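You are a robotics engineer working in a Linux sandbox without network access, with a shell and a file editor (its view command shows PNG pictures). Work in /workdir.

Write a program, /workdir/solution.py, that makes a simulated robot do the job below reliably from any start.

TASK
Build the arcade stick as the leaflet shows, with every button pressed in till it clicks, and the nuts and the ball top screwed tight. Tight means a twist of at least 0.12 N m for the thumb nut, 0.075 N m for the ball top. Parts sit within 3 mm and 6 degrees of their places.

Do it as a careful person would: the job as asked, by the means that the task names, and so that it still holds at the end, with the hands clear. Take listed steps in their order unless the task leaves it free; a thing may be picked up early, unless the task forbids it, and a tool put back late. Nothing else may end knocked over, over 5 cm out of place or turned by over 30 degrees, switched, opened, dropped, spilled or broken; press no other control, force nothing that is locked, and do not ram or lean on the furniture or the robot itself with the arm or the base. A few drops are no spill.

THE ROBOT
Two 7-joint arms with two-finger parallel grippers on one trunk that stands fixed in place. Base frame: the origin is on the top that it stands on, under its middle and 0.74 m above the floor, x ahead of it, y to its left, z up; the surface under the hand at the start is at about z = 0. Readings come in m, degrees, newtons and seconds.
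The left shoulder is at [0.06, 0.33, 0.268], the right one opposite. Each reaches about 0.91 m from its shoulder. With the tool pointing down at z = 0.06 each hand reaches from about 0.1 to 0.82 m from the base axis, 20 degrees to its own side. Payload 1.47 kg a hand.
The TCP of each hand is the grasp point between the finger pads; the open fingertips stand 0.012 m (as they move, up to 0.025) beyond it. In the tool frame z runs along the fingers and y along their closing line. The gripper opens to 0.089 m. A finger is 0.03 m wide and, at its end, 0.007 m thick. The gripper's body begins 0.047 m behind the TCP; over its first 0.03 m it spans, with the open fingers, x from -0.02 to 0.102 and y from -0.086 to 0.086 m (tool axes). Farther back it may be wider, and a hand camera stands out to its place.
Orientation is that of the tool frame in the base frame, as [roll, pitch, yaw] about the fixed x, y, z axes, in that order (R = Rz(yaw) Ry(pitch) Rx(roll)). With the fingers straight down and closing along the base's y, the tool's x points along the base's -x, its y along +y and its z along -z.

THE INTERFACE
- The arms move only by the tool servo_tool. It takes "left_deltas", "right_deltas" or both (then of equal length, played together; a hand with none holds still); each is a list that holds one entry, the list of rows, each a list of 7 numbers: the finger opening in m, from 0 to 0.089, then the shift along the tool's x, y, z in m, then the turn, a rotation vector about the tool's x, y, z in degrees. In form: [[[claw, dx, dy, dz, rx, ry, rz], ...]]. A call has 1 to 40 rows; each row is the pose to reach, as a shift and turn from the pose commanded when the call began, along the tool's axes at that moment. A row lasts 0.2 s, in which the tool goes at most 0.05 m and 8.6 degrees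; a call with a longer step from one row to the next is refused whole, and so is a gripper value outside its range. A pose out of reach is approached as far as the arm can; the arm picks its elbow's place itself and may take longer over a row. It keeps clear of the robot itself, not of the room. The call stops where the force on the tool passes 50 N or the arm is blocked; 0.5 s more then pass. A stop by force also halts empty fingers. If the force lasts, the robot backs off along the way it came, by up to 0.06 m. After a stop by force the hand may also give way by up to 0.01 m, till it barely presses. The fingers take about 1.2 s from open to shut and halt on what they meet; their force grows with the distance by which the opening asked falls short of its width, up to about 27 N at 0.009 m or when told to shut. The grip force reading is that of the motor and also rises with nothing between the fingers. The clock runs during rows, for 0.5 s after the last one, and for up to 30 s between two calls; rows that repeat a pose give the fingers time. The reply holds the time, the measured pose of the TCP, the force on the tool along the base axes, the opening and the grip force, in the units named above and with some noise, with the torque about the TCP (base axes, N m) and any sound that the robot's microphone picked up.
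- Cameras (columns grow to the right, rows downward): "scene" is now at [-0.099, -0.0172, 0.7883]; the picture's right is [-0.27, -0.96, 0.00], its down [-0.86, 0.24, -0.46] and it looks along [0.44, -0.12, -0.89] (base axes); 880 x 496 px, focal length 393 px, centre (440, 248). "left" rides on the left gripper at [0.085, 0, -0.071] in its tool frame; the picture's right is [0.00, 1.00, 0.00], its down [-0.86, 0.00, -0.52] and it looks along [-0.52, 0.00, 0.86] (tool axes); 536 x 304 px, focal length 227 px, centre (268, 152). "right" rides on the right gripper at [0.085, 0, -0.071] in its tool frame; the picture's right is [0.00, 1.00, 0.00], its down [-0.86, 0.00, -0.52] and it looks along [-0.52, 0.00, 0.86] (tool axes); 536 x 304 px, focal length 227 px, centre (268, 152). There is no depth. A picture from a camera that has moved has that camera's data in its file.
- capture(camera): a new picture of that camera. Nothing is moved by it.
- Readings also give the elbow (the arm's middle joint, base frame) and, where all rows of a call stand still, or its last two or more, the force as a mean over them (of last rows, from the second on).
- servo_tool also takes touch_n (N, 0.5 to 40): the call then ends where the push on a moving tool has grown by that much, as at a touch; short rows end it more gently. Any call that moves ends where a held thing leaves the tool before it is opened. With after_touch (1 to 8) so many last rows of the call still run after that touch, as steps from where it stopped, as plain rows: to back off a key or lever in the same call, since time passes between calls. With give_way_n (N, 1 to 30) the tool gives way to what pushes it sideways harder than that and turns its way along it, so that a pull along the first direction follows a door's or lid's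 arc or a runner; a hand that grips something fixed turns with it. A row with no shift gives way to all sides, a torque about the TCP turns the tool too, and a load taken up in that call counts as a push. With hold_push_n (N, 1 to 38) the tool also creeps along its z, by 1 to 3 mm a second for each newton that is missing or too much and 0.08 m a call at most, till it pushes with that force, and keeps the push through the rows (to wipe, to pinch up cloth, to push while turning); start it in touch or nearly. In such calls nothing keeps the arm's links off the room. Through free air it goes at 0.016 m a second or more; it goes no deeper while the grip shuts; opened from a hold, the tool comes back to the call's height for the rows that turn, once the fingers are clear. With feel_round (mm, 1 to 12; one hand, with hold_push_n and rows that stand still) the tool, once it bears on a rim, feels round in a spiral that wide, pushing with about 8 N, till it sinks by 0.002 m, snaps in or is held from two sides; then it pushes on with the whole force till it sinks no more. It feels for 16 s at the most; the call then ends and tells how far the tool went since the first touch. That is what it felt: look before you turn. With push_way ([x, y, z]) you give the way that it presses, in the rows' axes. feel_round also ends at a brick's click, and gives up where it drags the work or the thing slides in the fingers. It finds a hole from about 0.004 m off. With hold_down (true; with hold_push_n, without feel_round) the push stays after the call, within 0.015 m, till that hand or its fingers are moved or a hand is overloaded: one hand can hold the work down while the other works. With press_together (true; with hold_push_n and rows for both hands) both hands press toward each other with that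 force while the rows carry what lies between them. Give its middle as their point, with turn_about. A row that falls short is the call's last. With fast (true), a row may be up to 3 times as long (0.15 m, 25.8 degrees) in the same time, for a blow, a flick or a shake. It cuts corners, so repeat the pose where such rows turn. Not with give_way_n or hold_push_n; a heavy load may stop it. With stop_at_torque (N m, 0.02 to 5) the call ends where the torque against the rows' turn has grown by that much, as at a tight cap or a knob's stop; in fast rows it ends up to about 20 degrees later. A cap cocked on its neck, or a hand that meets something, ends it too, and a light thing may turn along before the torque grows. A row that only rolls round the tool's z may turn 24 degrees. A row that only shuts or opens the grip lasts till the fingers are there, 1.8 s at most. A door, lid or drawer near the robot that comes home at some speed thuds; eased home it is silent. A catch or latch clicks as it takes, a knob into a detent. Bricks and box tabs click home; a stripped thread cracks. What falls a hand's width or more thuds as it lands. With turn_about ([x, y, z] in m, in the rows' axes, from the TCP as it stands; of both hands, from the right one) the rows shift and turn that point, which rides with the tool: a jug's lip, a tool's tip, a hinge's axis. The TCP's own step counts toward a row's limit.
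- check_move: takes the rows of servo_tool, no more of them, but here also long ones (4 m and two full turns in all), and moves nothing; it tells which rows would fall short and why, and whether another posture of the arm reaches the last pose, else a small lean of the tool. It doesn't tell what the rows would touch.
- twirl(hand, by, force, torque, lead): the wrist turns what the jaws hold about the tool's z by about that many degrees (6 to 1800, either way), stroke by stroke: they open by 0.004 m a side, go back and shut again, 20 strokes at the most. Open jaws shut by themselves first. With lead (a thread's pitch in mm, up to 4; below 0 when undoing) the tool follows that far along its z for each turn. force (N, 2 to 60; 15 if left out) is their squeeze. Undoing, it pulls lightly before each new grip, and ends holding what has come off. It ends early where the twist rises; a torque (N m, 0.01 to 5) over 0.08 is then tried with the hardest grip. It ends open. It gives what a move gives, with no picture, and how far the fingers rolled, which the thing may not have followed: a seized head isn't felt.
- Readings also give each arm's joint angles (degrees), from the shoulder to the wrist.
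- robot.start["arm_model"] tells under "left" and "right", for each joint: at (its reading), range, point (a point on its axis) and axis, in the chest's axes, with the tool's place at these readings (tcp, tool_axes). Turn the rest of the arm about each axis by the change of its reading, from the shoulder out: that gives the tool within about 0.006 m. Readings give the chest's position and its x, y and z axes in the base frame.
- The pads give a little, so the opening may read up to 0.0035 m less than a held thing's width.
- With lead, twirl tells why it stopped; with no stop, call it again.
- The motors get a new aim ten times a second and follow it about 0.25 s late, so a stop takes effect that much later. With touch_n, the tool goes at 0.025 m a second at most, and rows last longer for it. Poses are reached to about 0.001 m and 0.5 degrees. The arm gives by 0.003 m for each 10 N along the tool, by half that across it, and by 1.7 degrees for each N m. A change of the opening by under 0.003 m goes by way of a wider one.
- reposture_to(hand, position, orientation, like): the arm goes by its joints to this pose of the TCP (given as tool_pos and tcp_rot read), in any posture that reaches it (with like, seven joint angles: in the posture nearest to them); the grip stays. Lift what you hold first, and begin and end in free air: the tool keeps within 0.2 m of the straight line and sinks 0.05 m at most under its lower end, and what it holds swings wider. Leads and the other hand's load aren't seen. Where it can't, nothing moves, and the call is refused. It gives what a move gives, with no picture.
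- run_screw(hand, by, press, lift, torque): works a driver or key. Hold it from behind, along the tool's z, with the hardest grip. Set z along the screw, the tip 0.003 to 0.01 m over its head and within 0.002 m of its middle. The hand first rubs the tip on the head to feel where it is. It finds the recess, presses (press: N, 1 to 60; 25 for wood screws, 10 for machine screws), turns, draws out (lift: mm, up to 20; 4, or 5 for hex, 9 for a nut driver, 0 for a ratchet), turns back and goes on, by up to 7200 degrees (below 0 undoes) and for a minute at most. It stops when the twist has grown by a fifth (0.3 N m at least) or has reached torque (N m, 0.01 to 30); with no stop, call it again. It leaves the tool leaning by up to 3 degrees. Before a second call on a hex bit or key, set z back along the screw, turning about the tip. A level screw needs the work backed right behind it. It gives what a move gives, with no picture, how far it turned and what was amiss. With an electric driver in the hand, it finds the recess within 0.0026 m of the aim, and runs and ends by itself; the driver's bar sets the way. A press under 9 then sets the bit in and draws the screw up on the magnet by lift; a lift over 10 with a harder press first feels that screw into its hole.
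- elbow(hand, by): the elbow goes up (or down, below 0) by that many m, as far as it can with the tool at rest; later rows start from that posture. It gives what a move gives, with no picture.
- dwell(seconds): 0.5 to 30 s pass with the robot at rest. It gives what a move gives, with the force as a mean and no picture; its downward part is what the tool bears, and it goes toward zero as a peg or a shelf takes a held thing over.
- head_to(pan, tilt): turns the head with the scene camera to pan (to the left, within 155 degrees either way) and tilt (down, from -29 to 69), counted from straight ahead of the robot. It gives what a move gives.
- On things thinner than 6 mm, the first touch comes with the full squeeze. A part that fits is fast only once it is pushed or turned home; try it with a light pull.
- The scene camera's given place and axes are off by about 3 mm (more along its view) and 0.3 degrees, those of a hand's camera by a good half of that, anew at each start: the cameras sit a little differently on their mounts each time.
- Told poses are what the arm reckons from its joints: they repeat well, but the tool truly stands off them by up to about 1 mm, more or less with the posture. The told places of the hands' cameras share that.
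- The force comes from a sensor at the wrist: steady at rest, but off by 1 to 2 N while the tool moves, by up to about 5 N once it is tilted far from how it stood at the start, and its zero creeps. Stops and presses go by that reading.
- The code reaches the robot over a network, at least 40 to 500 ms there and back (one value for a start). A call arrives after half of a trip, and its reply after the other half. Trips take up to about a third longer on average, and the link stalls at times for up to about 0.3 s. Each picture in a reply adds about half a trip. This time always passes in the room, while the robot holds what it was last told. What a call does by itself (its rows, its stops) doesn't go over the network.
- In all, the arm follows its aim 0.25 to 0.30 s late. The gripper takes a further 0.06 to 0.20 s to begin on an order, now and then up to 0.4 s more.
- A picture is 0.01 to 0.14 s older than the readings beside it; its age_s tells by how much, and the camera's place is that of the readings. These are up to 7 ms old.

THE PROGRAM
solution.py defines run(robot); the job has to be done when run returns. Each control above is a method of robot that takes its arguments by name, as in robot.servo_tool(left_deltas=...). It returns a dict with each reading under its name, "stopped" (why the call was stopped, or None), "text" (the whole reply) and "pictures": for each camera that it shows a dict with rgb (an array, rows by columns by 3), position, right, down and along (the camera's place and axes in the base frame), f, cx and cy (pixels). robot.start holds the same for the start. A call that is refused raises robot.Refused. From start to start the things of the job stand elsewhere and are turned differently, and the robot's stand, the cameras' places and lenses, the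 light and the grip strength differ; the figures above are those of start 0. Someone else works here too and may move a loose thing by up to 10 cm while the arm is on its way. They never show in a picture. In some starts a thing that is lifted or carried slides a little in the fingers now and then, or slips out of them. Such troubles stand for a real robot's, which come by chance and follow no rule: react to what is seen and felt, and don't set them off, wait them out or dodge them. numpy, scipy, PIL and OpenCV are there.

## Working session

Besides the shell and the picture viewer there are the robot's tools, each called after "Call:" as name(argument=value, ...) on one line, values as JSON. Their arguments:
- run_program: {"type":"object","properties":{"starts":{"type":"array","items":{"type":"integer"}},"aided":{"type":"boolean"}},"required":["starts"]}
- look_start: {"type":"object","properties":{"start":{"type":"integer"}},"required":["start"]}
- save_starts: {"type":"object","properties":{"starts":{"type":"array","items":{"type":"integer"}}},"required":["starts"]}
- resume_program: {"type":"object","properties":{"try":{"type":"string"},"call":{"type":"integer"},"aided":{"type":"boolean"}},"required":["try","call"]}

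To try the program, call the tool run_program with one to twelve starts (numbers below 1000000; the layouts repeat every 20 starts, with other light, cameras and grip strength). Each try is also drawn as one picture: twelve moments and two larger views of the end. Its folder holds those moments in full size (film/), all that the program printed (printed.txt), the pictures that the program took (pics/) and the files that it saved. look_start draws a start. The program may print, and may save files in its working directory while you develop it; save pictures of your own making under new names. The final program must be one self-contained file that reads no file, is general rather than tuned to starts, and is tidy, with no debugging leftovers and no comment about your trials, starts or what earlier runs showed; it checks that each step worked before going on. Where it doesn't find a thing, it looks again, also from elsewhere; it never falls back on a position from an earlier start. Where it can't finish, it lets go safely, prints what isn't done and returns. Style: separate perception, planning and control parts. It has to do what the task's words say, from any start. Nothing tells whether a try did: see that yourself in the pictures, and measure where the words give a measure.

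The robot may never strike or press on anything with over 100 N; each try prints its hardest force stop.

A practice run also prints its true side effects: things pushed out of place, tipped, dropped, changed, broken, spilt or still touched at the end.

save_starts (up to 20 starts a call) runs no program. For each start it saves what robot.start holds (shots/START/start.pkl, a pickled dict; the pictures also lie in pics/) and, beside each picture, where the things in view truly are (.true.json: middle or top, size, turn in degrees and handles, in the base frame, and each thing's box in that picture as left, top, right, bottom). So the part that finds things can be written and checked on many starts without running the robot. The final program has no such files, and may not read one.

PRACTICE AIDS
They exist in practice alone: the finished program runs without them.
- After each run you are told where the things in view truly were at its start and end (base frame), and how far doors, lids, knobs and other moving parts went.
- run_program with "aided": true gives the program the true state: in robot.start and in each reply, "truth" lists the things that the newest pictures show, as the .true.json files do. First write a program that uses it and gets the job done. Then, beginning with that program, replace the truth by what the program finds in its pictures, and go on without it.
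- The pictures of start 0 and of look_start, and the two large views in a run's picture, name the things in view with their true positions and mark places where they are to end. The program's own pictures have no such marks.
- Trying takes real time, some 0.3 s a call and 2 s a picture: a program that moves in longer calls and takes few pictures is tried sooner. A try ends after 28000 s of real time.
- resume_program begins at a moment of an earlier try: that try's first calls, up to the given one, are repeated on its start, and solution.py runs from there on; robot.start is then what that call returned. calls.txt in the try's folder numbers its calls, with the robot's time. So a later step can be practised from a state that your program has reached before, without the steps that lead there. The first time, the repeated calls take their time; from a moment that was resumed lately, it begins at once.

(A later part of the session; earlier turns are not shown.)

```bash
cd /workdir; cat src/finders.py
```

```text
from vision import *
# ============================================================================
# Perception: finding the room and the parts
# ============================================================================

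CELL = 0.0025
TABLE_X = np.arange(-0.07, 0.74, CELL)
TABLE_Y = np.arange(-1.05, 0.50, CELL)


def table_grid(z):
    return np.dstack([*np.meshgrid(TABLE_X, TABLE_Y, indexing='ij'), np.full((len(TABLE_X), len(TABLE_Y)), z)])


def from_above(pictures, z, value):
    """The mean of `value(picture, pixels, points)` over the pictures that see each cell of the level z, and their count."""
    points = table_grid(z)
    total, count = np.zeros((2, *points.shape[:2]), np.float32)
    for picture in pictures:
        pixels = picture.project(points)
        seen = picture.at(picture.clear, pixels)
        total[seen] += value(picture, pixels[seen], points[seen])
        count += seen
    return total / np.maximum(count, 1), count


def colour_from_above(pictures, z, colours):
    return from_above(pictures, z, lambda picture, pixels, _: picture.at(picture.coloured(colours), pixels))[0]


def lines_from_above(pictures, direction):
    """How much each cell of the table looks like an edge that runs along `direction`."""
    def agreement(picture, pixels, points):
        tx, ty = unit(picture.project(points + MM * np.array(direction)) - pixels).T
        return np.sum(picture.at(picture.edges, pixels) * np.c_[ty * ty - tx * tx, -2 * tx * ty], 1)
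    return from_above(pictures, 0.0, agreement)


def find_wall(pictures, left_of_it):
    """The y of the line where the table meets the wall on the right, or None."""
    agreement, count = lines_from_above(pictures, (1, 0, 0))
    length = (count > 0).sum(0) * CELL
    score = agreement.sum(0) * CELL / np.maximum(length, 0.3) * (TABLE_Y < left_of_it)
    if score.max() < 0.4:
        return None
    nearest = TABLE_Y[score > max(0.4, 0.75 * score.max())].max()
    around = (TABLE_Y > nearest - 0.015) & (TABLE_Y < nearest + CELL) & (score > 0.3)
    return float(np.average(TABLE_Y[around], weights=score[around]))


def find_leaflets(pictures, beyond):
    """The long edges across the back of the table at x > `beyond`, as (y from, y to, x)."""
    agreement, _ = lines_from_above(pictures, (0, 1, 0))
    edge = cv2.blur(cv2.dilate(agreement, np.ones((3, 1))), (9, 1)) > 0.45
    edge = cv2.morphologyEx((edge & (TABLE_X > beyond)[:, None]).astype(np.uint8), cv2.MORPH_CLOSE, np.ones((1, 5)))
    edge = cv2.morphologyEx(edge, cv2.MORPH_OPEN, np.ones((1, int(0.17 / CELL) | 1)))
    leaflets = []
    for left, top, width, *_ in sorted(cv2.connectedComponentsWithStats(edge)[2][1:].tolist(), key=lambda box: box[1]):
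        low, high, foot = TABLE_Y[left] - 0.008, TABLE_Y[left + width - 1] + 0.008, TABLE_X[top] + CELL
        if not any(a < (low + high) / 2 < b for a, b, _ in leaflets):
            leaflets.append((low, high, foot))
    return leaflets


def stencil(size, inside):
    """A filter that averages over the cells within `size` of its middle where `inside(points)` holds."""
    ticks = np.arange(-int(size / CELL), int(size / CELL) + 1) * CELL
    weights = inside(np.dstack(np.meshgrid(ticks, ticks, indexing='ij'))).astype(np.float32)
    return weights / weights.sum()


def peaks(score, least, apart, most):
    """Table positions of the strongest local maxima."""
    score, found, cells = score.copy(), [], int(apart / CELL)
    while len(found) < most and score.max() > least:
        i, j = np.unravel_index(score.argmax(), score.shape)
        found.append(np.array([TABLE_X[i], TABLE_Y[j], 0.0]))
        cv2.circle(score, (int(j), int(i)), cells, 0, -1)
    return found


def find_case(pictures):
    """The open case, by its navy rim."""
    navy = colour_from_above(pictures, CASE.height, CASE.colours)
    guesses = []
    for yaw in range(-150, -29, 10):
        def band(low, high):
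            edge = Solid(np.zeros(2), 0, 0, CASE.half, yaw)
            return stencil(0.17, lambda xy: (edge.plan_distance(xy) > low) & (edge.plan_distance(xy) < high))
        score = cv2.filter2D(navy, -1, band(-0.01, 0) - 0.5 * band(-1, -0.035) - 0.7 * band(0.015, 0.03))
        guesses += [(score.max(), upright(p, yaw)) for p in peaks(score, 0.25, 0.1, 1)]
    if not guesses:
        return None
    pose = search(pictures, CASE.shape, max(guesses, key=lambda guess: guess[0])[1], 0.012, 0.0015, np.arange(-7, 7.1, 1))
    fit = refine(pictures, CASE.shape, pose, SLIDE_AND_TURN)
    return fit if fit.quality > 0.35 else None


def colour_filter(kind):
    """A filter that answers to the patch of colour that a part makes from above; of the panel, that is the printed ring."""
    if kind is PANEL:
        return sum(weight * stencil(0.046, lambda xy: np.abs(norm(xy) - radius) < 0.003)
                   for radius, weight in ((0.021, -0.6), (0.031, 1), (0.041, -0.6)))
    size = kind.radius or kind.half[1]
    surround = stencil(3 * size, lambda xy: (norm(xy) > 2 * size) & (norm(xy) < 3 * size))
    return stencil(3 * size, lambda xy: norm(xy) < size) - (0.3 if kind is LEVER else 0.7) * surround


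def find_panel(pictures, z=STAND_HEIGHT[PANEL], least=0.35):
    """The panel, at the height z or on the table, by its printed ring and its holes."""
    teal = colour_from_above(pictures, z + PANEL.height, PANEL.colours)
    to_ring = Pose(np.r_[LEVER_AT * MM, 0])
    about_ring = PANEL.shape.placed(to_ring.inverse())
    fits = []
    for centre in peaks(cv2.filter2D(teal, -1, colour_filter(PANEL)), 0.12, 0.05, 3):
        near = sorted(pictures, key=lambda picture: norm(picture.eye - centre) - picture.sees(centre))[:2]
        pose = search(near, about_ring, upright(centre + z * UP), 0.004, 0.002, np.arange(0, 360, 3.0))
        pose = search(near, about_ring, pose, 0.003, 0.001, np.arange(-3, 3.1, 1))
        fits.append(refine(pictures, PANEL.shape, pose @ to_ring.inverse(), SLIDE_AND_TURN))
        if fits[-1].quality > 0.5:
            break
    if z < CASE.height:
        fits += [refine(pictures, PANEL.shape, fit.pose.raised(-z), SLIDE_AND_TURN, (8, 5, 2.5, 1.5)) for fit in fits]
    return max((fit for fit in fits if fit.quality > least and fit.seen > 0.1), key=lambda fit: fit.quality, default=None)


LEAST_COLOUR = {LEVER: 0.05, BOARD: 0.17, NUT: 0.3, WHITE: 0.3, WASHER: 0.4}
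SEARCH_SPAN = {LEVER: 0.044, SLEEVE: 0.017}
USUAL_QUALITY = {LEVER: 0.8, BOARD: 0.8, NUT: 0.85, SLEEVE: 0.8, WASHER: 0.8, BALL: 0.9}


def merit(kind, fit):
    """A fit's quality in relation to what a true part of this kind reaches."""
    return fit.quality / USUAL_QUALITY.get(kind, 0.68)


def match_part(picture, kind, pose, span):
    """The best fit of an upright part of this kind near `pose`, at any turn."""
    step = 1.3 * picture.pixel_size(pose.p)
    if kind.symmetry:
        pose = search([picture], kind.shape, pose, span, max(1.7 * step, 0.002), np.arange(0, kind.symmetry, 7.5), count=60)
        pose = search([picture], kind.shape, pose, 0.004, step, (-5, -2.5, 0, 2.5, 5))
        return refine([picture], kind.shape, pose, SLIDE_AND_TURN)
    return refine([picture], kind.shape, search([picture], kind.shape, pose, span, step), SLIDE)


def find_parts(picture, kinds, likely):
    """The upright parts (kind, fit) that the picture shows, the surest first; `likely(points)` weighs the places."""
    found = []
    for kind in kinds:
        foot = STAND_HEIGHT.get(kind, 0.0)
        level = foot + 0.7 * kind.height
        size = kind.radius or kind.half[1]
        colour = colour_from_above([picture], level, kind.colours)
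        colour[colour > 0] *= likely(table_grid(level)[colour > 0])
        least = LEAST_COLOUR.get(kind, 0.45)
        for centre in peaks(cv2.filter2D(colour, -1, colour_filter(kind)), 0.6 * least, 1.6 * size, kind.count + 5):
            fit = match_part(picture, kind, upright(centre + foot * UP), SEARCH_SPAN.get(kind, 0.6 * size + 0.003))
            if merit(kind, fit) > 0.68 and fit.seen > 0.6 and colour_share(picture, kind.shape, fit.pose, kind.colours) > least:
                found.append((kind, fit))
    distinct = []
    for kind, fit in sorted(found, key=lambda entry: -merit(*entry)):
        if not any(overlap(kind, fit.pose, other, known.pose) for other, known in distinct):
            distinct.append((kind, fit))
    return distinct


def sight_held(picture, kind, expected):
    """Fits a part that is held at about `expected` and may have slid down or swung in the fingers."""
    flat = SLIDE_AND_TURN if kind.symmetry else SLIDE
    starts = [search([picture], kind.shape, expected.raised(-slid * MM), 0.004, 0.0006) for slid in (0, 4, 8)]
    fit = refine([picture], kind.shape, starts[0], flat, count=300)
    slid = max((refine([picture], kind.shape, start, flat + (2,), count=300) for start in starts), key=lambda fit: fit.quality)
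    log('      held0', (fit.pose.p - expected.p) / MM, round(fit.quality, 2), 'slid', (slid.pose.p - expected.p) / MM, round(slid.quality, 2))  # DEV
    if norm(fit.pose.p - expected.p) > 0.002 or fit.quality < 0.8 * slid.quality:
        fit = slid
    swung = refine([picture], kind.shape, fit.pose, flat + (2, 3, 4), count=300)
    return swung if kind is not BALL and swung.pose.tilt > 5 and swung.quality > fit.quality else fit


def overlap(kind, pose, other, other_pose):
    """Whether two parts could not both stand where they are said to."""
    return norm(pose.p[:2] - other_pose.p[:2]) < sum(k.radius or k.half[1] for k in (kind, other)) - 0.006


# ============================================================================
# Perception: parts that have fallen and may lie any way
# ============================================================================

PATCH_MIDDLE = {PANEL: (*LEVER_AT, 3), LEVER: (0, 0, 20), BOARD: (0, 0, 1), BALL: (0, 0, 14.85)}
STANCE_TILTS = {PANEL: (0, 9, 18), SLEEVE: (0, 45, 90), WASHER: (0, 20, 45), BALL: (0,)}


def patch_of(kind):
    """The middle of the part's patch of colour, in the part's frame."""
    return np.array(PATCH_MIDDLE.get(kind, (0, 0, kind.height / 2 / MM))) * MM


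def least_colour(kind):
    return 0.02 if kind is PANEL else 0.6 * LEAST_COLOUR.get(kind, 0.45)


def stances(kind, tilt):
    """Orientations with this tilt, spaced finely enough to start a fit from."""
    step, spin = (6, 45) if kind is PANEL else (15, 90)
    if tilt % 180 == 0:
        return [rot_z(heading) @ rot_y(tilt) for heading in range(0, kind.symmetry or 1, step)]
    return [rot_z(heading) @ rot_y(tilt) @ rot_z(turn) for heading in range(0, 360, step) for turn in range(0, kind.symmetry or 1, spin)]


def patch_middle(pictures, kind, near, stiffness):
    """The point where the pictures show the middle of a patch in the colours of this kind; `stiffness` holds it at `near`."""
    radius = min(np.hypot(kind.reach, kind.height / 2), 0.04) + 0.005
    for grown in (1.7, 1.3, 1, 1):
        across, eyes = [np.diag(stiffness)], [near]
        for picture in pictures:
            rays = unit(picture.rays(np.argwhere(picture.coloured(kind.colours))[:, ::-1]))
            rays = rays[norm(np.cross(rays, near - picture.eye)) < grown * radius]
            if len(rays):
                ray = unit(rays.mean(0))
                across.append(np.eye(3) - np.outer(ray, ray))
                eyes.append(picture.eye)
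        near = np.linalg.solve(np.sum(across, 0), np.einsum('kij,kj->i', across, eyes))
    return near


def fit_fallen(pictures, kind, near, floor):
    """The best fit, in any stance, of a part whose patch of colour lies at about `near`, on the `floor` or on something higher."""
    to_middle = Pose(patch_of(kind))
    shape, soft = ALL_ROUND[kind].placed(to_middle.inverse()), [picture.softened() for picture in pictures]
    span = {PANEL: 0.003, LEVER: 0.026, WHITE: 0.026, SLEEVE: 0.018, WASHER: 0.018}.get(kind, 0.01)
    on_floor, aloft = (patch_middle(pictures, kind, near, (0.01, 0.01, hold)) for hold in (100, 0.02))

    def start(R):
        resting = Pose((*on_floor[:2], floor - (np.vstack(shape.pieces) @ R[2]).min()), R)
        shifts = [disc_of_shifts(span, 0.002)]
        shifts += [disc_of_shifts(0.004, 0.002) + place - resting.p for place in aloft + np.outer((-0.004, 0, 0.004), UP) if place[2] > resting.p[2]]
        return best_shift(soft, shape, resting, np.vstack(shifts), 60)

    def worth(fit):
        rest = fit.pose(np.vstack(shape.pieces))[:, 2].min() - floor
        return fit.quality * min(fit.seen + 0.3, 1) * np.interp(rest, (-0.005, -0.002, 0.002, 0.004), (0.5, 1, 1, 0.88))

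    starts = [pose for tilt in STANCE_TILTS.get(kind, (0, 45, 87, 135, 180))
              for _, pose in sorted(map(start, stances(kind, tilt)), key=lambda entry: -entry[0])[:5]]
    for picture in pictures * (len(pictures) > 1):
        pose = fit_fallen([picture], kind, near, floor).pose @ to_middle
        along_the_ray = np.outer(np.arange(-0.006, 0.036, 0.0015), unit(picture.eye - pose.p))
        starts.append(best_shift(soft, shape, pose, along_the_ray, 60)[1])
    fits = [refine(pictures, shape, pose, ANY_WAY, (3, 2, 1.5, 1.5)) for pose in starts]
    fit = max(fits, key=worth)
    if kind is BALL:
        fit.pose.R = ball_stance(pictures, fit.pose.p)
    return Fit(fit.pose @ to_middle.inverse(), worth(fit), fit.seen)


def ball_stance(pictures, centre):
    """The ball's axes, from the dark spot that its threaded hole makes; upright if no picture shows that."""
    axes = rot_z(np.arange(0, 360, 4))[:, None] @ rot_y(np.arange(40, 181, 4))
    axes = axes.reshape(-1, 3, 3)
    spots = centre + np.vstack([(0, 0, -0.01485), drum(5.5, -14.85)[::8]]) @ np.swapaxes(axes, 1, 2)
    darkness = np.zeros(len(axes))
    for picture in pictures:
        red = picture.at(picture.rgb[..., 0], picture.project(spots))
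        facing = np.sum(unit(spots[:, 0] - picture.eye) * axes[..., 2], 1) > 0.3
        darkness += facing * picture.sees(spots).all(1) * np.maximum(1 - red[:, 0] / red[:, 1:].min(1), 0)
    return axes[darkness.argmax()] if darkness.max() > 0.2 else np.eye(3)
```

```bash
cd /workdir; cat src/scene.py
```

```text
from finders import *
# ============================================================================
# Perception: what is known of the scene
# ============================================================================

CASE_FLOOR = 0.008
PANEL_LEVEL = CASE.height + PANEL.height
KIT_BORDER = 0.35
ARM_FOOT = Solid(np.array([0.06, -0.33]), 0.009, 0.063)


@dataclass(eq=False)
class Part:
    """A loose part; `merit` tells how sure the find is, and `grain` is the size of a pixel in the picture that showed it.

    A `fallen` one was fitted from several sides, and may lie any way and at any height.
    """
    kind: Kind
    pose: Pose
    merit: float
    grain: float
    fallen: bool = False

    @property
    def standing(self):
        return self.pose.tilt < 0.1

    @property
    def turn_shows(self):
        """Whether a turn about the vertical changes how the part looks and is to be taken."""
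        return bool(self.kind.symmetry) or self.kind is not BALL and abs(self.pose.R[2, 2]) < 0.95

    def solids(self):
        if self.standing:
            return solids_of(self.kind, self.pose)
        points = corners(self.kind, self.pose)
        centre, size, yaw = cv2.minAreaRect(points[:, :2].astype(np.float32))
        return [Solid(np.array(centre), points[:, 2].max(), 0.005, np.array(size) / 2 - 0.005, yaw)]


def solid_of(kind, pose):
    return Solid(pose.p, pose.p[2] + kind.height, kind.radius, kind.half, pose.yaw)


def solids_of(kind, pose):
    if kind in BUTTONS:
        return [Solid(pose.p, pose.p[2] + 0.024, kind.radius), Solid(pose.p, pose.p[2] + kind.height, kind.radius - 0.004)]
    return [solid_of(kind, pose)] + [Solid(pose.p, pose.p[2] + 0.083, 0.005)] * (kind is LEVER)


def stand_under(kind, pose):
    """The wooden stand that the panel or the washer lies on."""
    if kind is WASHER:
        return [Solid(pose.p, 0.014, 0.014)]
    rails = [Solid(pose((u, 0, 0)), 0.012, 0.002, (0.004, 0.05), pose.yaw) for u in (-0.062, 0.062)]
    return rails + [Solid(pose.p, 0.004, 0.0, (0.062, 0.008), pose.yaw)]


class Scene:
    """The room, the case with what is mounted in it (kind and pose in the case's frame), and the loose parts.

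    `homes` are the poses in which parts were taken from their stands. Of the `upset` kinds, a part has been out of hand,
    so a new find need not stand upright. `decoys` are patches of colour (kind and place) that turned out to be no part.
    """

    def __init__(self, room):
        self.room = room
        self.case = None
        self.mounted = []
        self.loose = []
        self.homes = {}
        self.upset = set()
        self.decoys = []

    def missing(self, kind):
        return kind.count - sum(other is kind for other, _ in self.mounted)

    @property
    def closed(self):
        return not self.missing(PANEL)

    def solids(self, without=None):
        """Everything on the table that the hand has to keep clear of."""
        if self.case is None:
            return [Solid(np.zeros(2), 0.09, half=(1, 1))]
        solids = [Solid(np.array([0, self.case.p[1] + KIT_BORDER + 0.52]), 0.065, half=(1, 0.5)), ARM_FOOT]
        if not self.closed:
            for u, v, half in ((106, 0, (4, 75)), (-106, 0, (4, 75)), (0, 71, (110, 4)), (0, -71, (110, 4))):
                solids.append(Solid(self.case((u * MM, v * MM, 0)), CASE.height, 0, np.array(half) * MM, self.case.yaw))
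        solids += [Solid(self.case(np.r_[stud * MM, 0]), 0.063, 0.003) for stud in STUDS]
        solids += [solid for kind, pose in self.homes.items() for solid in stand_under(kind, pose)]
        solids += [solid for kind, seat in self.mounted for solid in solids_of(kind, self.case @ seat)]
        solids += [solid for part in self.loose if part is not without for solid in part.solids()]
        if without is not None and without.fallen:
            foot = corners(without.kind, without.pose)[:, 2].min()
            solids = [solid for solid in solids if solid.top > foot + 0.004 or solid.plan_distance(without.pose.p) > 0]
        return solids

    def floor_at(self, points):
        """The height of the table, or of the case's floor or the panel, at these places."""
        return (solid_of(CASE, self.case).plan_distance(points) < 0) * (PANEL_LEVEL if self.closed else CASE_FLOOR)

    def likely(self, points):
        """How likely a loose part stands at these places: not at all in fixed things, less so among the neighbouring kit."""
        ground = points * (1, 1, 0)
        free = (self.room.distance(ground) > 0.003) & (norm(ground - (0.015, 0, 0)) > 0.075)
        for solid in [solid_of(CASE, self.case), ARM_FOOT] + [part.solids()[0] for part in self.of_kind(PANEL)]:
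            free &= solid.plan_distance(points) > 0.003
        return free * np.where(self.foreign(points), 0.6, 1.0)

    def foreign(self, points):
        return points[..., 1] > self.case.p[1] + KIT_BORDER

    def in_plain_view(self, picture, part):
        corners = part.pose(np.vstack(part.kind.shape.pieces)[::5])
        ray = np.linspace(part.pose.raised(0.7 * part.kind.height).p, picture.eye, 40)
        blockers = self.solids(without=part) + [solid_of(CASE, self.case)]
        return picture.sees(corners).mean() > 0.85 and all(solid.distance(ray).min() > 0.002 for solid in blockers)

    def update(self, picture, held=None):
        """Brings the loose parts up to date with what the picture shows."""
        if held is not PANEL and PANEL not in self.upset:
            self._update_panel(picture)
        fallen = [corners(part.kind, part.pose) for part in self.loose if part.fallen]
        picture = picture.without([self.case(PANEL_PRINT[0] + CASE.height * UP), *fallen])
        found = [Part(kind, fit.pose, merit(kind, fit) * fit.seen ** 0.3 - 0.3 * self.foreign(fit.pose.p), picture.pixel_size(fit.pose.p))
                 for kind, fit in find_parts(picture, [kind for kind in LOOSE_KINDS if self.missing(kind)], self.likely)]
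        found = [new for new in found if new.kind not in self.upset
                 or any(norm(new.pose.p - part.pose.p) < 0.012 for part in self.of_kind(new.kind) if not part.fallen)]
        for part in [part for part in self.loose if part.kind is not PANEL and not part.fallen]:
            rivals = [new for new in found if overlap(new.kind, new.pose, part.kind, part.pose)]
            grain = picture.pixel_size(part.pose.p)
            if rivals:
                moved = rivals[0].kind is part.kind and norm(rivals[0].pose.p - part.pose.p) > 0.008 and rivals[0].merit > 0.85
                keep = self._worth(part) > max(map(self._worth, rivals)) and not (moved and grain < 1.5 * part.grain)
                found = [new for new in found if not (keep and new in rivals)]
            else:
                doubted = grain < 0.75 * part.grain or colour_share(picture, part.kind.shape, part.pose, part.kind.colours) < 0.04
                keep = not (doubted and self.in_plain_view(picture, part))
            if not keep:
                self.loose.remove(part)
        self.loose += found
        for kind in LOOSE_KINDS:
            ranked, wanted = self.of_kind(kind), self.missing(kind) - (held is kind)
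            for spare in ranked[wanted:]:
                if spare.merit <= 0.8 or any(norm(spare.pose.p - part.pose.p) < 0.03 for part in ranked[:wanted]):
                    self.loose.remove(spare)

    def confirm(self, picture, part):
        """Takes in a close picture of a part; returns the part as it shows there, or None if it has gone."""
        kind = part.kind
        self.update(picture)
        if part.fallen:
            return self._confirm_fallen(picture, part)
        there = [other for other in self.loose if overlap(other.kind, other.pose, kind, part.pose)]
        same = [other for other in there if other.kind is kind and norm(other.pose.p - part.pose.p) < 0.012]
        if there and not same:
            return None
        fit = refine([picture], kind.shape, (same or [part])[0].pose, SLIDE_AND_TURN if kind.symmetry else SLIDE, (5, 2.5, 1.5, 1.5))
        self.loose = [other for other in self.loose if other not in same]
        if merit(kind, fit) < (0.5 if same else 0.8):
            return None
        self.loose.append(Part(kind, fit.pose, merit(kind, fit), picture.pixel_size(fit.pose.p)))
        return self.loose[-1]

    def _confirm_fallen(self, picture, part):
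        self.loose.remove(part)
        fit = refine([picture], ALL_ROUND[part.kind], part.pose, SLIDE_AND_TURN if part.turn_shows else SLIDE, (4, 2.5, 1.5, 1.5))
        log('   fallen seen', (fit.pose.p - part.pose.p) / MM, round(fit.quality, 2), round(fit.seen, 2))  # DEV
        if fit.quality < 0.35:
            return None
        part.pose = fit.pose
        self.loose.append(part)
        return part

    def lacking(self, kind):
        """Whether fewer parts of this kind have been found than are still to be mounted."""
        return len(self.of_kind(kind)) < self.missing(kind)

    def past_known(self, picture, kind):
        """The picture without the parts that are accounted for, to seek one of this kind in."""
        known = [corners(part.kind, part.pose) for part in self.loose if part.merit > 0.8 and part.kind is not PANEL or part.kind is kind]
        return picture.without(known + [piece for other in self.mounted if other[0] is not PANEL for piece in self.showing(*other)])

    def strays(self, picture, kind):
        """The places where the picture seems to show a further part of this kind, in any stance; the likeliest first."""
        picture, fits = self.past_known(picture, kind), []
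        for floor in {0.0, float(self.floor_at(self.case.p))}:
            level = floor + (0.025 if kind in (PANEL, LEVER) else min(kind.height / 2, 0.015))
            colour, cells = colour_from_above([picture], level, kind.colours), table_grid(level)
            colour *= (self.floor_at(cells) == floor) * (self.room.distance(cells) > 0.005) * (ARM_FOOT.plan_distance(cells) > 0)
            for place in peaks(cv2.filter2D(colour, -1, colour_filter(kind)), 0.08, 0.03, 3 if kind.symmetry else 6):
                fits.append(fit_fallen([picture], kind, place + level * UP, floor))
        fits = [fit for fit in fits if fit.quality > (0.55 if kind is WASHER else 0.35) and self.room.distance(fit.pose(patch_of(kind))) > 0
                and colour_share(picture, ALL_ROUND[kind], fit.pose, kind.colours) > least_colour(kind)]
        log('   strays', kind.name, [(*(f.pose.p / MM).round().astype(int).tolist(), round(f.pose.tilt), round(f.quality, 2), round(f.seen, 2)) for f in fits])  # DEV
        return [fit.pose(patch_of(kind)) for fit in sorted(fits, key=lambda fit: -fit.quality * fit.seen)]

    def is_decoy(self, kind, place):
        return any(other is kind and norm(decoy[:2] - place[:2]) < 0.012 for other, decoy in self.decoys)

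    def identify(self, pictures, kind, place):
        """Takes in close pictures of a stray patch; returns whether it is a part of this kind."""
        pictures, floor = [self.past_known(picture, kind) for picture in pictures], float(self.floor_at(place))
        fit = fit_fallen(pictures, kind, place, floor) if pictures else Fit(Pose(), 0.0, 0.0)
        log('   identify', kind.name, fit.pose.p / MM, 'axis', fit.pose.R[:, 2], round(fit.pose.tilt, 1), round(fit.quality, 2), round(fit.seen, 2))  # DEV
        if fit.quality < 0.46 or fit.seen < 0.4:
            self.decoys.append((kind, place))
            return False
        pose = fit.pose
        if pose.tilt < (3 if kind is PANEL else 12):
            pose = upright(pose.p, pose.yaw)
            pose = pose.raised(floor - pose.p[2]) if pose.p[2] < floor + 0.003 else pose
        self.loose = [part for part in self.loose if part.merit > 0.8 or norm(part.pose.p[:2] - place[:2]) > 0.025]
        self.loose.append(Part(kind, pose, 2.0, 0.001, fallen=True))
        return True

    @staticmethod
    def _worth(part):
        return part.merit - 0.3 * np.log2(part.grain)

    def _update_panel(self, picture):
        for part in self.candidates(PANEL):
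            fit = refine([picture], PANEL.shape, part.pose, SLIDE_AND_TURN, (4, 2.5, 1.5))
            if fit.seen > 0.45 and fit.quality < 0.3:
                self.loose.remove(part)
            elif fit.seen > 0.45:
                part.pose = fit.pose
        if not self.closed and not self.candidates(PANEL):
            self.add_panel(find_panel([picture]))

    def add_panel(self, fit):
        if fit is not None:
            self.loose = [part for part in self.loose if part.kind is not PANEL] + [Part(PANEL, fit.pose, fit.quality, 0.001)]

    def take(self, part):
        """Notes that a part has been lifted; its stand stays."""
        self.loose = [other for other in self.loose if other is not part]
        if part.kind in STAND_HEIGHT and part.pose.p[2] > 0.005 and not part.fallen:
            self.homes[part.kind] = part.pose

    def of_kind(self, kind):
        return sorted((part for part in self.loose if part.kind is kind), key=lambda part: -part.merit)

    def candidates(self, kind):
        """The loose parts that may be of this kind, the likeliest first; from afar, the ball looks like an orange button."""
        alike = [part for part in self.loose if {part.kind, kind} == {ORANGE, BALL} and part.grain > 0.001]
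        return self.of_kind(kind) + sorted(alike, key=lambda part: part.merit)

    def track_case(self, picture):
        """Fits the case, or the panel on it, to the picture; returns whether that worked."""
        hidden = [piece for kind, seat in self.mounted if kind is not PANEL for piece in self.showing(kind, seat)]
        picture = picture.without(hidden)
        shape = PANEL.shape.placed(Pose(CASE.height * UP)) if self.closed else CASE.shape
        fit = refine([picture], shape, self.case, SLIDE_AND_TURN, (3.5, 2.5, 1.5, 1.5), count=400, trust=6)
        log('   case', fit.pose.p[:2] / MM, round(fit.pose.yaw, 2), round(fit.quality, 2), round(fit.seen, 2))  # DEV
        if fit.quality < 0.35 or fit.seen < 0.12:
            return False
        self.case = fit.pose
        return True

    def refind_case(self, picture):
        """Looks for the case anywhere in the picture; returns whether it is there."""
        fit = find_panel([picture], CASE.height) if self.closed else find_case([picture])
        if fit is not None:
            self.case = upright(fit.pose.p * (1, 1, 0), fit.pose.yaw)
        return fit is not None

    def locate(self, picture, kind, seat):
        """Where the picture shows a part of this kind, if that is about at `seat`; else None."""
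        if kind is PANEL:
            fit = refine([picture], PANEL.shape, self.case @ seat, SLIDE_AND_TURN, (4, 2.5, 1.5), count=400)
            log('   sits panel', (fit.pose.p - (self.case @ seat).p) / MM, round(fit.quality, 2), round(fit.seen, 2))  # DEV
            return fit.pose if fit.quality > 0.5 and norm(fit.pose.p - (self.case @ seat).p) < 0.0025 else None
        shape = Shape(self.showing(kind, seat), kind.shape.contrast)
        picture = picture.without([piece for other in self.mounted if other[0] is SLEEVE and kind is WASHER for piece in self.showing(*other)])
        fit = refine([picture], shape, Pose(), SLIDE, (4, 2.5, 1.5))
        coloured = colour_share(picture, shape, fit.pose, kind.colours)
        log('   sits', kind.name, fit.pose.p[:2] / MM, round(fit.quality, 2), round(fit.seen, 2), 'colour', round(coloured, 2))  # DEV
        if fit.quality > 0.4 and norm(fit.pose.p) < 0.0028 and (kind not in (TEAL, ORANGE) or coloured > 0.3):
            return fit.pose @ self.case @ seat
        return None

    def showing(self, kind, seat):
        """The pieces of a mounted part that are not under the panel."""
        floor = PANEL_LEVEL if self.closed else 0.0
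        pieces = [piece for piece in kind.shape.placed(self.case @ seat).pieces if piece[:, 2].max() > floor]
        return [np.maximum(piece, (-np.inf, -np.inf, floor)) for piece in pieces]
```

```bash
cd /workdir; cat src/planning.py src/grasps.py
```

```text
from scene import *
# ============================================================================
# Planning: postures and routes
# ============================================================================

@dataclass
class Site:
    """A planned visit: the posture at the hover point, the tool poses there and at the work, and the line between them."""
    q: np.ndarray
    hover: Pose
    work: Pose
    way_up: np.ndarray
    cost: float


class Planner:
    """Chooses postures and joint-space routes for one arm that keep clear of the room, the things and the robot."""

    LINK_MARGIN = (0.014, 0.045)
    PALM_MARGIN = (0.004, 0.025)
    FINGER_MARGIN = (0.0005, 0.008)
    TRAVEL_MARGIN = (0.012, 0.03)
    SELF_MARGIN = (0.022, 0.034)
    LINK_FLOOR = 0.09
    STRAIGHT_WRIST = 15.0
    CLUTTER_HEIGHT = 0.03
    LIMIT_MARGIN = np.array([8, 8, 8, 3, 8, 8, 10])

    def __init__(self, kin, scene, rest_of_robot):
        self.kin = kin
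        self.scene = scene
        self.rest_of_robot = rest_of_robot
        self.shunned = []
        self.random = np.random.default_rng(0)

    def slack(self, q, width, solids, load=None, travelling=False):
        """Clearance of postures `q`: below 0 is too close, 1 or more is ample."""
        fingers = finger_spheres(width)
        hand = np.vstack([PALM_SPHERES, fingers] + ([] if load is None else [load]))
        centres, radii = self.kin.spheres(q, hand)
        n_links, n_palm = len(self.kin.link_of), len(PALM_SPHERES)
        link_of = np.r_[self.kin.link_of, np.full(len(hand), 6)]
        margin = np.array([self.LINK_MARGIN] * n_links + [self.PALM_MARGIN] * n_palm
                          + [self.FINGER_MARGIN] * (len(hand) - n_palm))
        margin[link_of == 5] = (0.01, 0.03)
        if travelling:
            margin = np.maximum(margin, self.TRAVEL_MARGIN)
        gap = self.scene.room.distance(centres)
        floor = np.select([link_of == 0, link_of < 6], [-1.0, self.LINK_FLOOR], self.CLUTTER_HEIGHT if travelling else -0.01)
        floor[n_links:n_links + n_palm] = self.CLUTTER_HEIGHT if travelling else 0.01
        gap = np.minimum(gap, centres[..., 2] - floor)
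        hand_centres = centres[..., n_links:, :]
        low, high = hand_centres.reshape(-1, 3).min(0), hand_centres.reshape(-1, 3).max(0)
        for solid in solids:
            reach = norm(np.array(solid.half)) + solid.radius + 0.06
            if solid.top > low[2] - 0.06 and norm(solid.centre[:2] - np.clip(solid.centre[:2], low[:2], high[:2])) < reach:
                gap[..., n_links:] = np.minimum(gap[..., n_links:], solid.distance(hand_centres))
        slack = ((gap - radii - margin[:, 0]) / (margin[:, 1] - margin[:, 0]))[..., link_of > 0].min(-1)

        others = np.vstack([self.rest_of_robot, self.kin.foot_guard])
        gaps = [self._gap(centres[..., link_of > 0, :], radii[link_of > 0], others[:, :3], others[:, 3])]
        for near, far in ((link_of <= 1, link_of >= 4), (link_of == 1, link_of == 3), (link_of == 2, link_of >= 5), (link_of == 3, link_of == 6)):
            gaps.append(self._gap(centres[..., near, :], radii[near], centres[..., far, :], radii[far]))
        own = (np.min(gaps, 0) - self.SELF_MARGIN[0]) / (self.SELF_MARGIN[1] - self.SELF_MARGIN[0])
        return np.minimum(slack, own)

    @staticmethod
    def _gap(a, ra, b, rb):
        a, b = a.astype(np.float32), b.astype(np.float32)
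        square = np.sum(a * a, -1)[..., None] + np.sum(b * b, -1)[..., None, :] - 2 * a @ np.swapaxes(b, -1, -2)
        return (np.sqrt(np.maximum(square, 0)) - (ra[:, None] + rb).astype(np.float32)).min((-1, -2))

    def strain(self, q):
        """Penalty for postures near the joint limits or a singularity, with the wrist bent back or the elbow swung out."""
        near_limit = np.maximum(1 - self.kin.limit_gap(q) / (3 * self.LIMIT_MARGIN), 0) ** 2
        J = self.kin.jacobian(q) * np.array([1, 1, 1, 0.25, 0.25, 0.25])[:, None]
        weakest = np.sqrt(np.maximum(np.linalg.eigvalsh(J @ np.swapaxes(J, -1, -2))[..., 0], 0))
        axes, origins = self.kin.frames(q)
        swing, behind = axes[3][..., 2, 1], np.maximum(-0.15 - origins[3][..., 0], 0)
        bent_back = q[..., 5] < self.STRAIGHT_WRIST
        return (4 * near_limit.sum(-1) + 8 * np.maximum(1 - weakest / 0.07, 0) ** 2 + 3 * swing ** 2 + 25 * behind + 4 * bent_back
                + np.maximum(np.abs(q[..., 1]) - 60, 0) / 5 + np.maximum(8 - np.abs(q[..., 1]), 0) / 5)

    def sites(self, options, now, width, solids, rise, load=None, spin=0.0, slanted=False):
        """Yields ways to work at one of `options` (pose, extra cost), coming down from `rise` above it; good ones first.

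        With `spin`, the tool must also be free to roll that many degrees to either side.
        With `slanted`, it comes down on a line that leans half as much as the tool.
        """
        ways_up = np.array([UP - slanted * pose.R[:, 2] for pose, _ in options])
        ways_up /= ways_up[:, 2:]
        batches = [self.kin.postures(pose) for pose, _ in options]
        q = np.concatenate(batches)
        which = np.concatenate([np.full(len(b), k) for k, b in enumerate(batches)])
        fits = (self.kin.limit_gap(q) > self.LIMIT_MARGIN + spin * np.eye(7)[6]).all(1)
        q, which = q[fits], which[fits]
        if not len(q):
            return
        cost = self.strain(q) + np.array([extra for _, extra in options])[which]
        for posture in self.shunned:
            cost += 20 * (np.abs(q - posture)[:, :6].max(1) < 20)
        if now is not None:
            cost += np.abs(q - now)[:, :6].max(1) / 50 + np.abs(q - now)[:, 6] / 150
        slack = np.concatenate([self.slack(chunk, width, solids) for chunk in np.array_split(q, len(q) // 300 + 1)])
        order = np.argsort(np.where(slack > 0, cost + self._crowding(slack), np.inf))[:(slack > 0).sum()]
        for first in range(0, min(len(order), 900), 60):
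            batch = order[first:first + 60]
            hovers, extra = self._approaches(q[batch], width, solids, rise * ways_up[which[batch]], load, spin)
            for k in np.argsort(cost[batch] + extra)[:min(np.isfinite(extra).sum(), 4)]:
                work, way_up = options[which[batch[k]]][0], ways_up[which[batch[k]]]
                yield Site(hovers[k], work.shifted(rise * way_up), work, way_up, float(cost[batch[k]] + extra[k]))

    def can_sink(self, q, shift, way_up, width, solids):
        """Whether the tool can go on from posture `q` by `shift`, sideways first and then down."""
        down = shift[2] * way_up
        above = self.kin.follow(q, shift - down, steps=1)[-1]
        return self.slack(self.kin.follow(above, down, steps=5), width, solids).min() > -0.15

    def _approaches(self, q, width, solids, rise, load, spin):
        """The hover postures that lead down to `q`, and their extra costs; infinite where the way isn't free."""
        path = self.kin.follow(q, rise, steps=5)
        rolls = [self.kin.follow(q, np.zeros(3), way * spin * UP, steps=int(spin / 20) + 1) for way in (1, -1) if spin]
        checked = np.concatenate([path, *rolls])
        slack = np.minimum(self.slack(checked, width, solids).min(0), self.slack(path[-1], width, solids, load, True) + 0.01)
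        ends = self.kin.frames(path[[0, -1]])[1][6]
        fits = (self.kin.limit_gap(checked) > self.LIMIT_MARGIN / 2).all((0, 2)) & (norm(ends[1] - ends[0] - rise) < 0.004)
        return path[-1], np.where(fits & (slack > 0), self._crowding(slack) + self.strain(path[-1]) / 2, np.inf)

    @staticmethod
    def _crowding(slack):
        return 8 * np.maximum(1 - slack, 0) ** 2

    def route(self, start, goal, width, solids, load=None):
        """Postures to pass through on the way from `start` to `goal`, or None."""
        def slack(q):
            return self.slack(q, width, solids, load, travelling=True)

        ends = np.array([start, goal])
        allowed = np.minimum(slack(ends) - 0.05, 0)

        def clear(a, b):
            line = np.linspace(a, b, int(np.abs(b - a).max() / 2.5) + 2)
            near_end = np.abs(line[:, None] - ends).max(-1) < 25
            need = np.where(near_end, allowed, 0).min(1)
            coarse = slice(len(line) // 8, None, len(line) // 4 + 1)
            return bool((slack(line[coarse]) >= need[coarse]).all() and (slack(line) >= need).all())

        if clear(start, goal):
            return self._split([start, goal])
        lifted = [self.kin.follow(ends, h * UP)[-1] for h in (0.06, 0.14)]
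        middle = [(pair[0] + pair[1]) / 2 for pair in lifted]
        for spread in (12, 30, 60):
            blend = self.random.random((150, 1))
            vias = lifted[0][0] * blend + lifted[0][1] * (1 - blend) + self.random.normal(0, spread, (150, 7))
            vias = np.vstack(middle + lifted + [vias])
            vias = vias[(self.kin.limit_gap(vias) > self.LIMIT_MARGIN / 2).all(1)]
            vias = vias[slack(vias) > 0.3]
            length = norm(vias - start) + norm(vias - goal) + 150 * (1 + self.kin.frames(vias)[0][6][:, 2, 2])
            vias = vias[np.argsort(length)[:30]]
            from_start, to_goal = [], []
            for via in vias:
                first, second = clear(start, via), clear(via, goal)
                if first and second:
                    return self._split([start, via, goal])
                from_start += [via] * first
                to_goal += [via] * second
            for a, b in sorted(itertools.product(from_start, to_goal), key=lambda ab: norm(ab[0] - ab[1]))[:40]:
                if clear(a, b):
                    return self._split([start, a, b, goal])
        return None

    def _split(self, postures):
        """Cuts the legs that the robot would refuse: where the tool strays, and long ones with the wrist bent back."""
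        result = []
        for a, b in zip(postures, postures[1:]):
            track = self.kin.frames(np.linspace(a, b, 15))[1][6]
            strays = norm(track - np.linspace(track[0], track[-1], 15)).max() > 0.14
            sinks = track[:, 2].min() < min(track[0, 2], track[-1, 2]) - 0.03
            awkward = min(a[5], b[5]) < self.STRAIGHT_WRIST and np.abs(b - a)[:6].max() > 40
            result += self._split([a, (a + b) / 2, b]) if strays or sinks or awkward else [b]
        return result


from planning import *
# ============================================================================
# Planning: grasps, seats and views
# ============================================================================

@dataclass
class Handling:
    """How a kind is held and put in. Heights of the part's foot are over the table.

    width: what the grip reads on it; contact: height of the grip over its foot; depth: how far the fingertips reach below that;
    meets: foot height where it first can bear on something; enters: foot height to lower it to; seat: foot height when done.
    """
    width: float
    contact: float
    depth: float
    meets: float
    enters: float
    seat: float
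    play: float = 0.014


HANDLING = {
    LEVER: Handling(0.052, 0.032, 0.007, 0.022, 0.008, 0.008),
    BOARD: Handling(0.040, 0.006, 0.004, 0.022, 0.013, 0.013),
    PANEL: Handling(0.0595, 0.003, 0.005, 0.063, 0.048, 0.048, play=0.0085),
    NUT: Handling(0.0195, 0.0105, 0.0065, 0.063, 0.056, 0.051),
    TEAL: Handling(0.0328, 0.022, 0.006, 0.051, 0.044, 0.030),
    ORANGE: Handling(0.0328, 0.022, 0.006, 0.051, 0.044, 0.030),
    WHITE: Handling(0.0268, 0.022, 0.006, 0.051, 0.044, 0.030),
    SLEEVE: Handling(0.0136, 0.030, 0.008, 0.091, 0.042, 0.042),
    WASHER: Handling(0.0375, 0.0012, 0.0032, 0.091, 0.0545, 0.051),
    BALL: Handling(0.0347, 0.0148, 0.0098, 0.091, 0.085, 0.082)}


LEANS = (-58, -53, -48, -35, -20, 20, 30, 36, 48)


def seat_at(kind, spot):
    """Where a part belongs, in the case's frame; `spot` is in mm."""
    return Pose([*np.array(spot) * MM, HANDLING[kind].seat])


def entry_to(kind, seat):
    """Where the fingers leave a part, before it is pressed or screwed home."""
    return seat.raised(HANDLING[kind].enters - HANDLING[kind].seat)


def fingers_at(point, R, width, depth, inset, floor):
    """The tool pose with axes R whose fingertips reach `depth` beyond `point` and stay above `floor`.

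    Leaning fingers hold the point `inset` below their middle line.
    """
    lower_edge = np.sign(np.round(-R[2, 0], 3))
    tool = Pose(point - R @ (lower_edge * inset, 0, fingertip(width) - depth), R)
    return tool.raised(max(floor - lowest_finger(tool, width), 0))


def lowest_finger(tool, width):
    return tool([(x, 0, fingertip(width)) for x in (-FINGER_HALF_WIDTH, FINGER_HALF_WIDTH)])[:, 2].min()


def pinch(kind, pose, heading, pitch, inset=0.0, floor=0.0):
    """The tool pose that grips an upright part from outside."""
    handling = HANDLING[kind]
    depth = min(handling.depth, 0.005) if pitch else handling.depth
    floor += min(0.0015, handling.contact - 0.0017)
    return fingers_at(pose.raised(handling.contact).p, tool_down(heading, pitch), handling.width, depth, inset, floor)


def panel_pinch(pose, flipped, pitch):
    """The tool pose that dips a corner of each finger into a hole of the panel, to pinch the web between them."""
    back, front = WHITE_HOLES[0], ORANGE_HOLES[0]
    across = unit(back - front)
    middle = (back - 12.3 * across + front + 15.3 * across) / 2 * MM
    R = tool_down(bearing(across) - 90 + 180 * flipped, pitch if flipped else -pitch)
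    dip = min(HANDLING[PANEL].depth, pose((*middle, PANEL.height))[2] - 0.0003)
    corner = (FINGER_HALF_WIDTH if flipped else -FINGER_HALF_WIDTH, 0, fingertip(0.061))
    return pose @ Pose(np.r_[middle, PANEL.height - dip] - R @ corner, R)


def grasps(kind, pose, pitches=(0,), inset=0.0, floor=0.0):
    """Tool poses that take an upright part, with their costs."""
    if kind is PANEL:
        return [(panel_pinch(pose, flipped, pitch), abs(pitch - 42) / 4 + flipped) for flipped in (0, 1) for pitch in (42, 36, 48)]
    headings = pose.yaw + np.arange(0, 360, {LEVER: 90, BOARD: 180}.get(kind, 15))
    return [(pinch(kind, pose, heading, pitch, inset, floor), lean_cost(pitch)) for heading in headings for pitch in pitches]


def lean_cost(pitch):
    return abs(pitch) / 15 + (pitch < 0)


def closing_lines(kind, pose):
    """The ways to close the fingers on a part that lies any way: level lines, with the width and the point to grip at."""
    handling, axis = HANDLING[kind], pose.R[:, 2]
    waist = pose((0, 0, min(handling.contact, 0.022)))
    if kind.symmetry:
        ways = [([pose.R[:, k]], 2 * kind.half[k], waist) for k in (0, 1)]
    elif kind is BALL or abs(axis[2]) > 0.95:
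        ways = [(rot_z(np.arange(0, 180, 15))[:, 0], handling.width, waist)]
    else:
        ways = [([unit(np.cross(UP, axis))], handling.width, waist), ([axis], kind.height, pose((0, 0, kind.height / 2)))]
    return [(lines, width, point) for lines, width, point in ways if abs(lines[0][2]) < 0.35]


def righting_grasps(kind, pose, lines, width, point):
    """Tool poses that take a fallen part, the cheaper the more upright it can be set down from them."""
    floor, options = corners(kind, pose)[:, 2].min() + 0.0015, []
    for line, side, pitch, aside in itertools.product(lines, (90, -90), (0, *LEANS), (0, 0.01, -0.01) if kind.symmetry else (0,)):
        tool = fingers_at(point + aside * np.cross(UP, line), tool_down(bearing(line) + side, pitch), width, 0.005, 0.004, floor)
        options.append((tool, lean_cost(pitch) + 300 * abs(aside) + footings(kind, tool, tool.inverse() @ pose)[0][1]))
    return options


@dataclass
class Manner:
    """A way to take a part: tool poses with costs, what the grip will read, and how much wider the fingers come down.

    Unless the manner is `direct`, the part has to be set down and taken anew.
    """
    options: list
    width: float
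    play: float
    cost: float = 0.0
    direct: bool = False


def manners(part, reluctance):
    """The ways to take the part, the cheapest first; leaning to take an upright one costs `reluctance` more."""
    kind, pose, handling = part.kind, part.pose, HANDLING[part.kind]
    if kind is PANEL:
        return [Manner(grasps(kind, pose), handling.width, handling.play, direct=True)]
    if not part.standing:
        return [Manner(righting_grasps(kind, pose, lines, width, point), width, play, cost)
                for play, cost in ((handling.play, 0), (0.007, 4)) for lines, width, point in closing_lines(kind, pose)]
    floor = pose.p[2] * part.fallen
    return [Manner(grasps(kind, pose, floor=floor), handling.width, handling.play, direct=True),
            Manner(grasps(kind, pose, LEANS, 0.007, floor), handling.width, handling.play, reluctance),
            Manner(grasps(kind, pose, LEANS, -0.007, floor), handling.width, 0.008, reluctance + 5)]


def footings(kind, taken, in_hand):
    """Tool poses that let the held part go on the table at the origin, with their costs; the best first.

    It is stood upright if the hand stays clear of the table for that; else it gets a quarter turn, or lies as it was `taken`.
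    """
    lay = taken @ in_hand
    turns = [unit(np.cross(lay.R[:, 2], UP)) * lay.tilt] + [angle * taken.R[:, 1] for angle in (0, 90, -90) if lay.tilt > 25]
    options = []
    for turn in turns:
        pose = Pose(R=rot_vec(turn) @ lay.R)
        tool = pose.raised(-corners(kind, pose)[:, 2].min()) @ in_hand.inverse()
        palm = (tool(PALM_SPHERES[:, :3])[:, 2] - PALM_SPHERES[:, 3]).min()
        fall, lean = max(-lowest_finger(tool, HANDLING[kind].width), 0.018 - palm, 0), 180 - tool.tilt
        if not turn.any() or lean < 59 and fall < 0.014 and not 1 < pose.tilt < 60:
            options.append((tool.raised(fall), pose.tilt / 5 + lean / 30 + 200 * fall))
    return sorted(options, key=lambda option: option[1]) or [(taken.shifted(-lay.p * (1, 1, 0)), 40.0)]


def placings(kind, target, in_hand):
    """Tool poses that bring the held part to `target`."""
    return [target @ Pose(R=rot_z(turn)) @ in_hand.inverse() for turn in np.arange(0, 360, kind.symmetry or 15)]


def with_view_of(scene, tools):
    """Costs for tool poses over the case: the camera sees the open case best from its rim, the panel from its middle."""
    off_middle = [norm((tool(CAMERA_IN_TOOL.p) - scene.case.p)[:2]) for tool in tools]
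    return [(tool, 15 * off if scene.closed else 50 * max(0.095 - off, 0)) for tool, off in zip(tools, off_middle)]


def room_at(scene, points):
    """How far these places on the table are from the nearest thing."""
    solids = scene.solids() + [solid_of(CASE, scene.case)]
    return np.min([scene.room.distance(points * (1, 1, 0))] + [solid.plan_distance(points) for solid in solids], 0)


def free_spots(scene, kind, near):
    """Yields places on the table where there is room to stand a part, with their costs; the best first."""
    points = table_grid(0.0)[::6, ::6].reshape(-1, 3)
    points = points[(points[:, 0] > 0.13) & (points[:, 0] < 0.47) & (points[:, 1] > scene.room.wall_y + 0.15)]
    points = points[(norm(points[:, :2] - ARM_FOOT.centre) > 0.26) & (room_at(scene, points) > kind.reach + 0.012)]
    cost = 150 * np.maximum(kind.reach + 0.04 - room_at(scene, points), 0) + 3 * norm((points - near)[:, :2])
    given = []
    for k in np.argsort(cost):
        if all(norm(points[k] - spot) > 0.05 for spot in given):
            given.append(points[k])
            yield points[k], cost[k]


def load_spheres(kind, in_hand):
    """Spheres (tool frame) round a held part."""
    if kind is PANEL:
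        spheres = [(x, y, 0.0015, 0.018) for x in np.linspace(-0.1, 0.1, 7) for y in np.linspace(-0.065, 0.065, 5)]
    else:
        spheres = [(0, 0, kind.height / 2, max(kind.reach, kind.height / 2))]
    spheres = np.array(spheres)
    return np.c_[in_hand(spheres[:, :3]), spheres[:, 3]]


def views(target, distance, aside=(0,), best_pitch=-31):
    """Tool poses from which the camera sees `target`, by one of the angles `aside` off its middle, with their costs."""
    options = []
    for heading, pitch, angle in itertools.product(range(0, 360, 30), (-46, -31, -15, 0), aside):
        R = tool_down(heading, pitch)
        camera = Pose(R=R) @ CAMERA_IN_TOOL
        cost = abs(pitch - best_pitch) / 10 + abs(angle) / 12 + abs(best_pitch) / 10 * abs(np.sin(np.radians(heading)))
        options.append((Pose(target - distance * camera.R @ rot_y(angle)[:, 2] - camera.p, R), cost))
    return options
```

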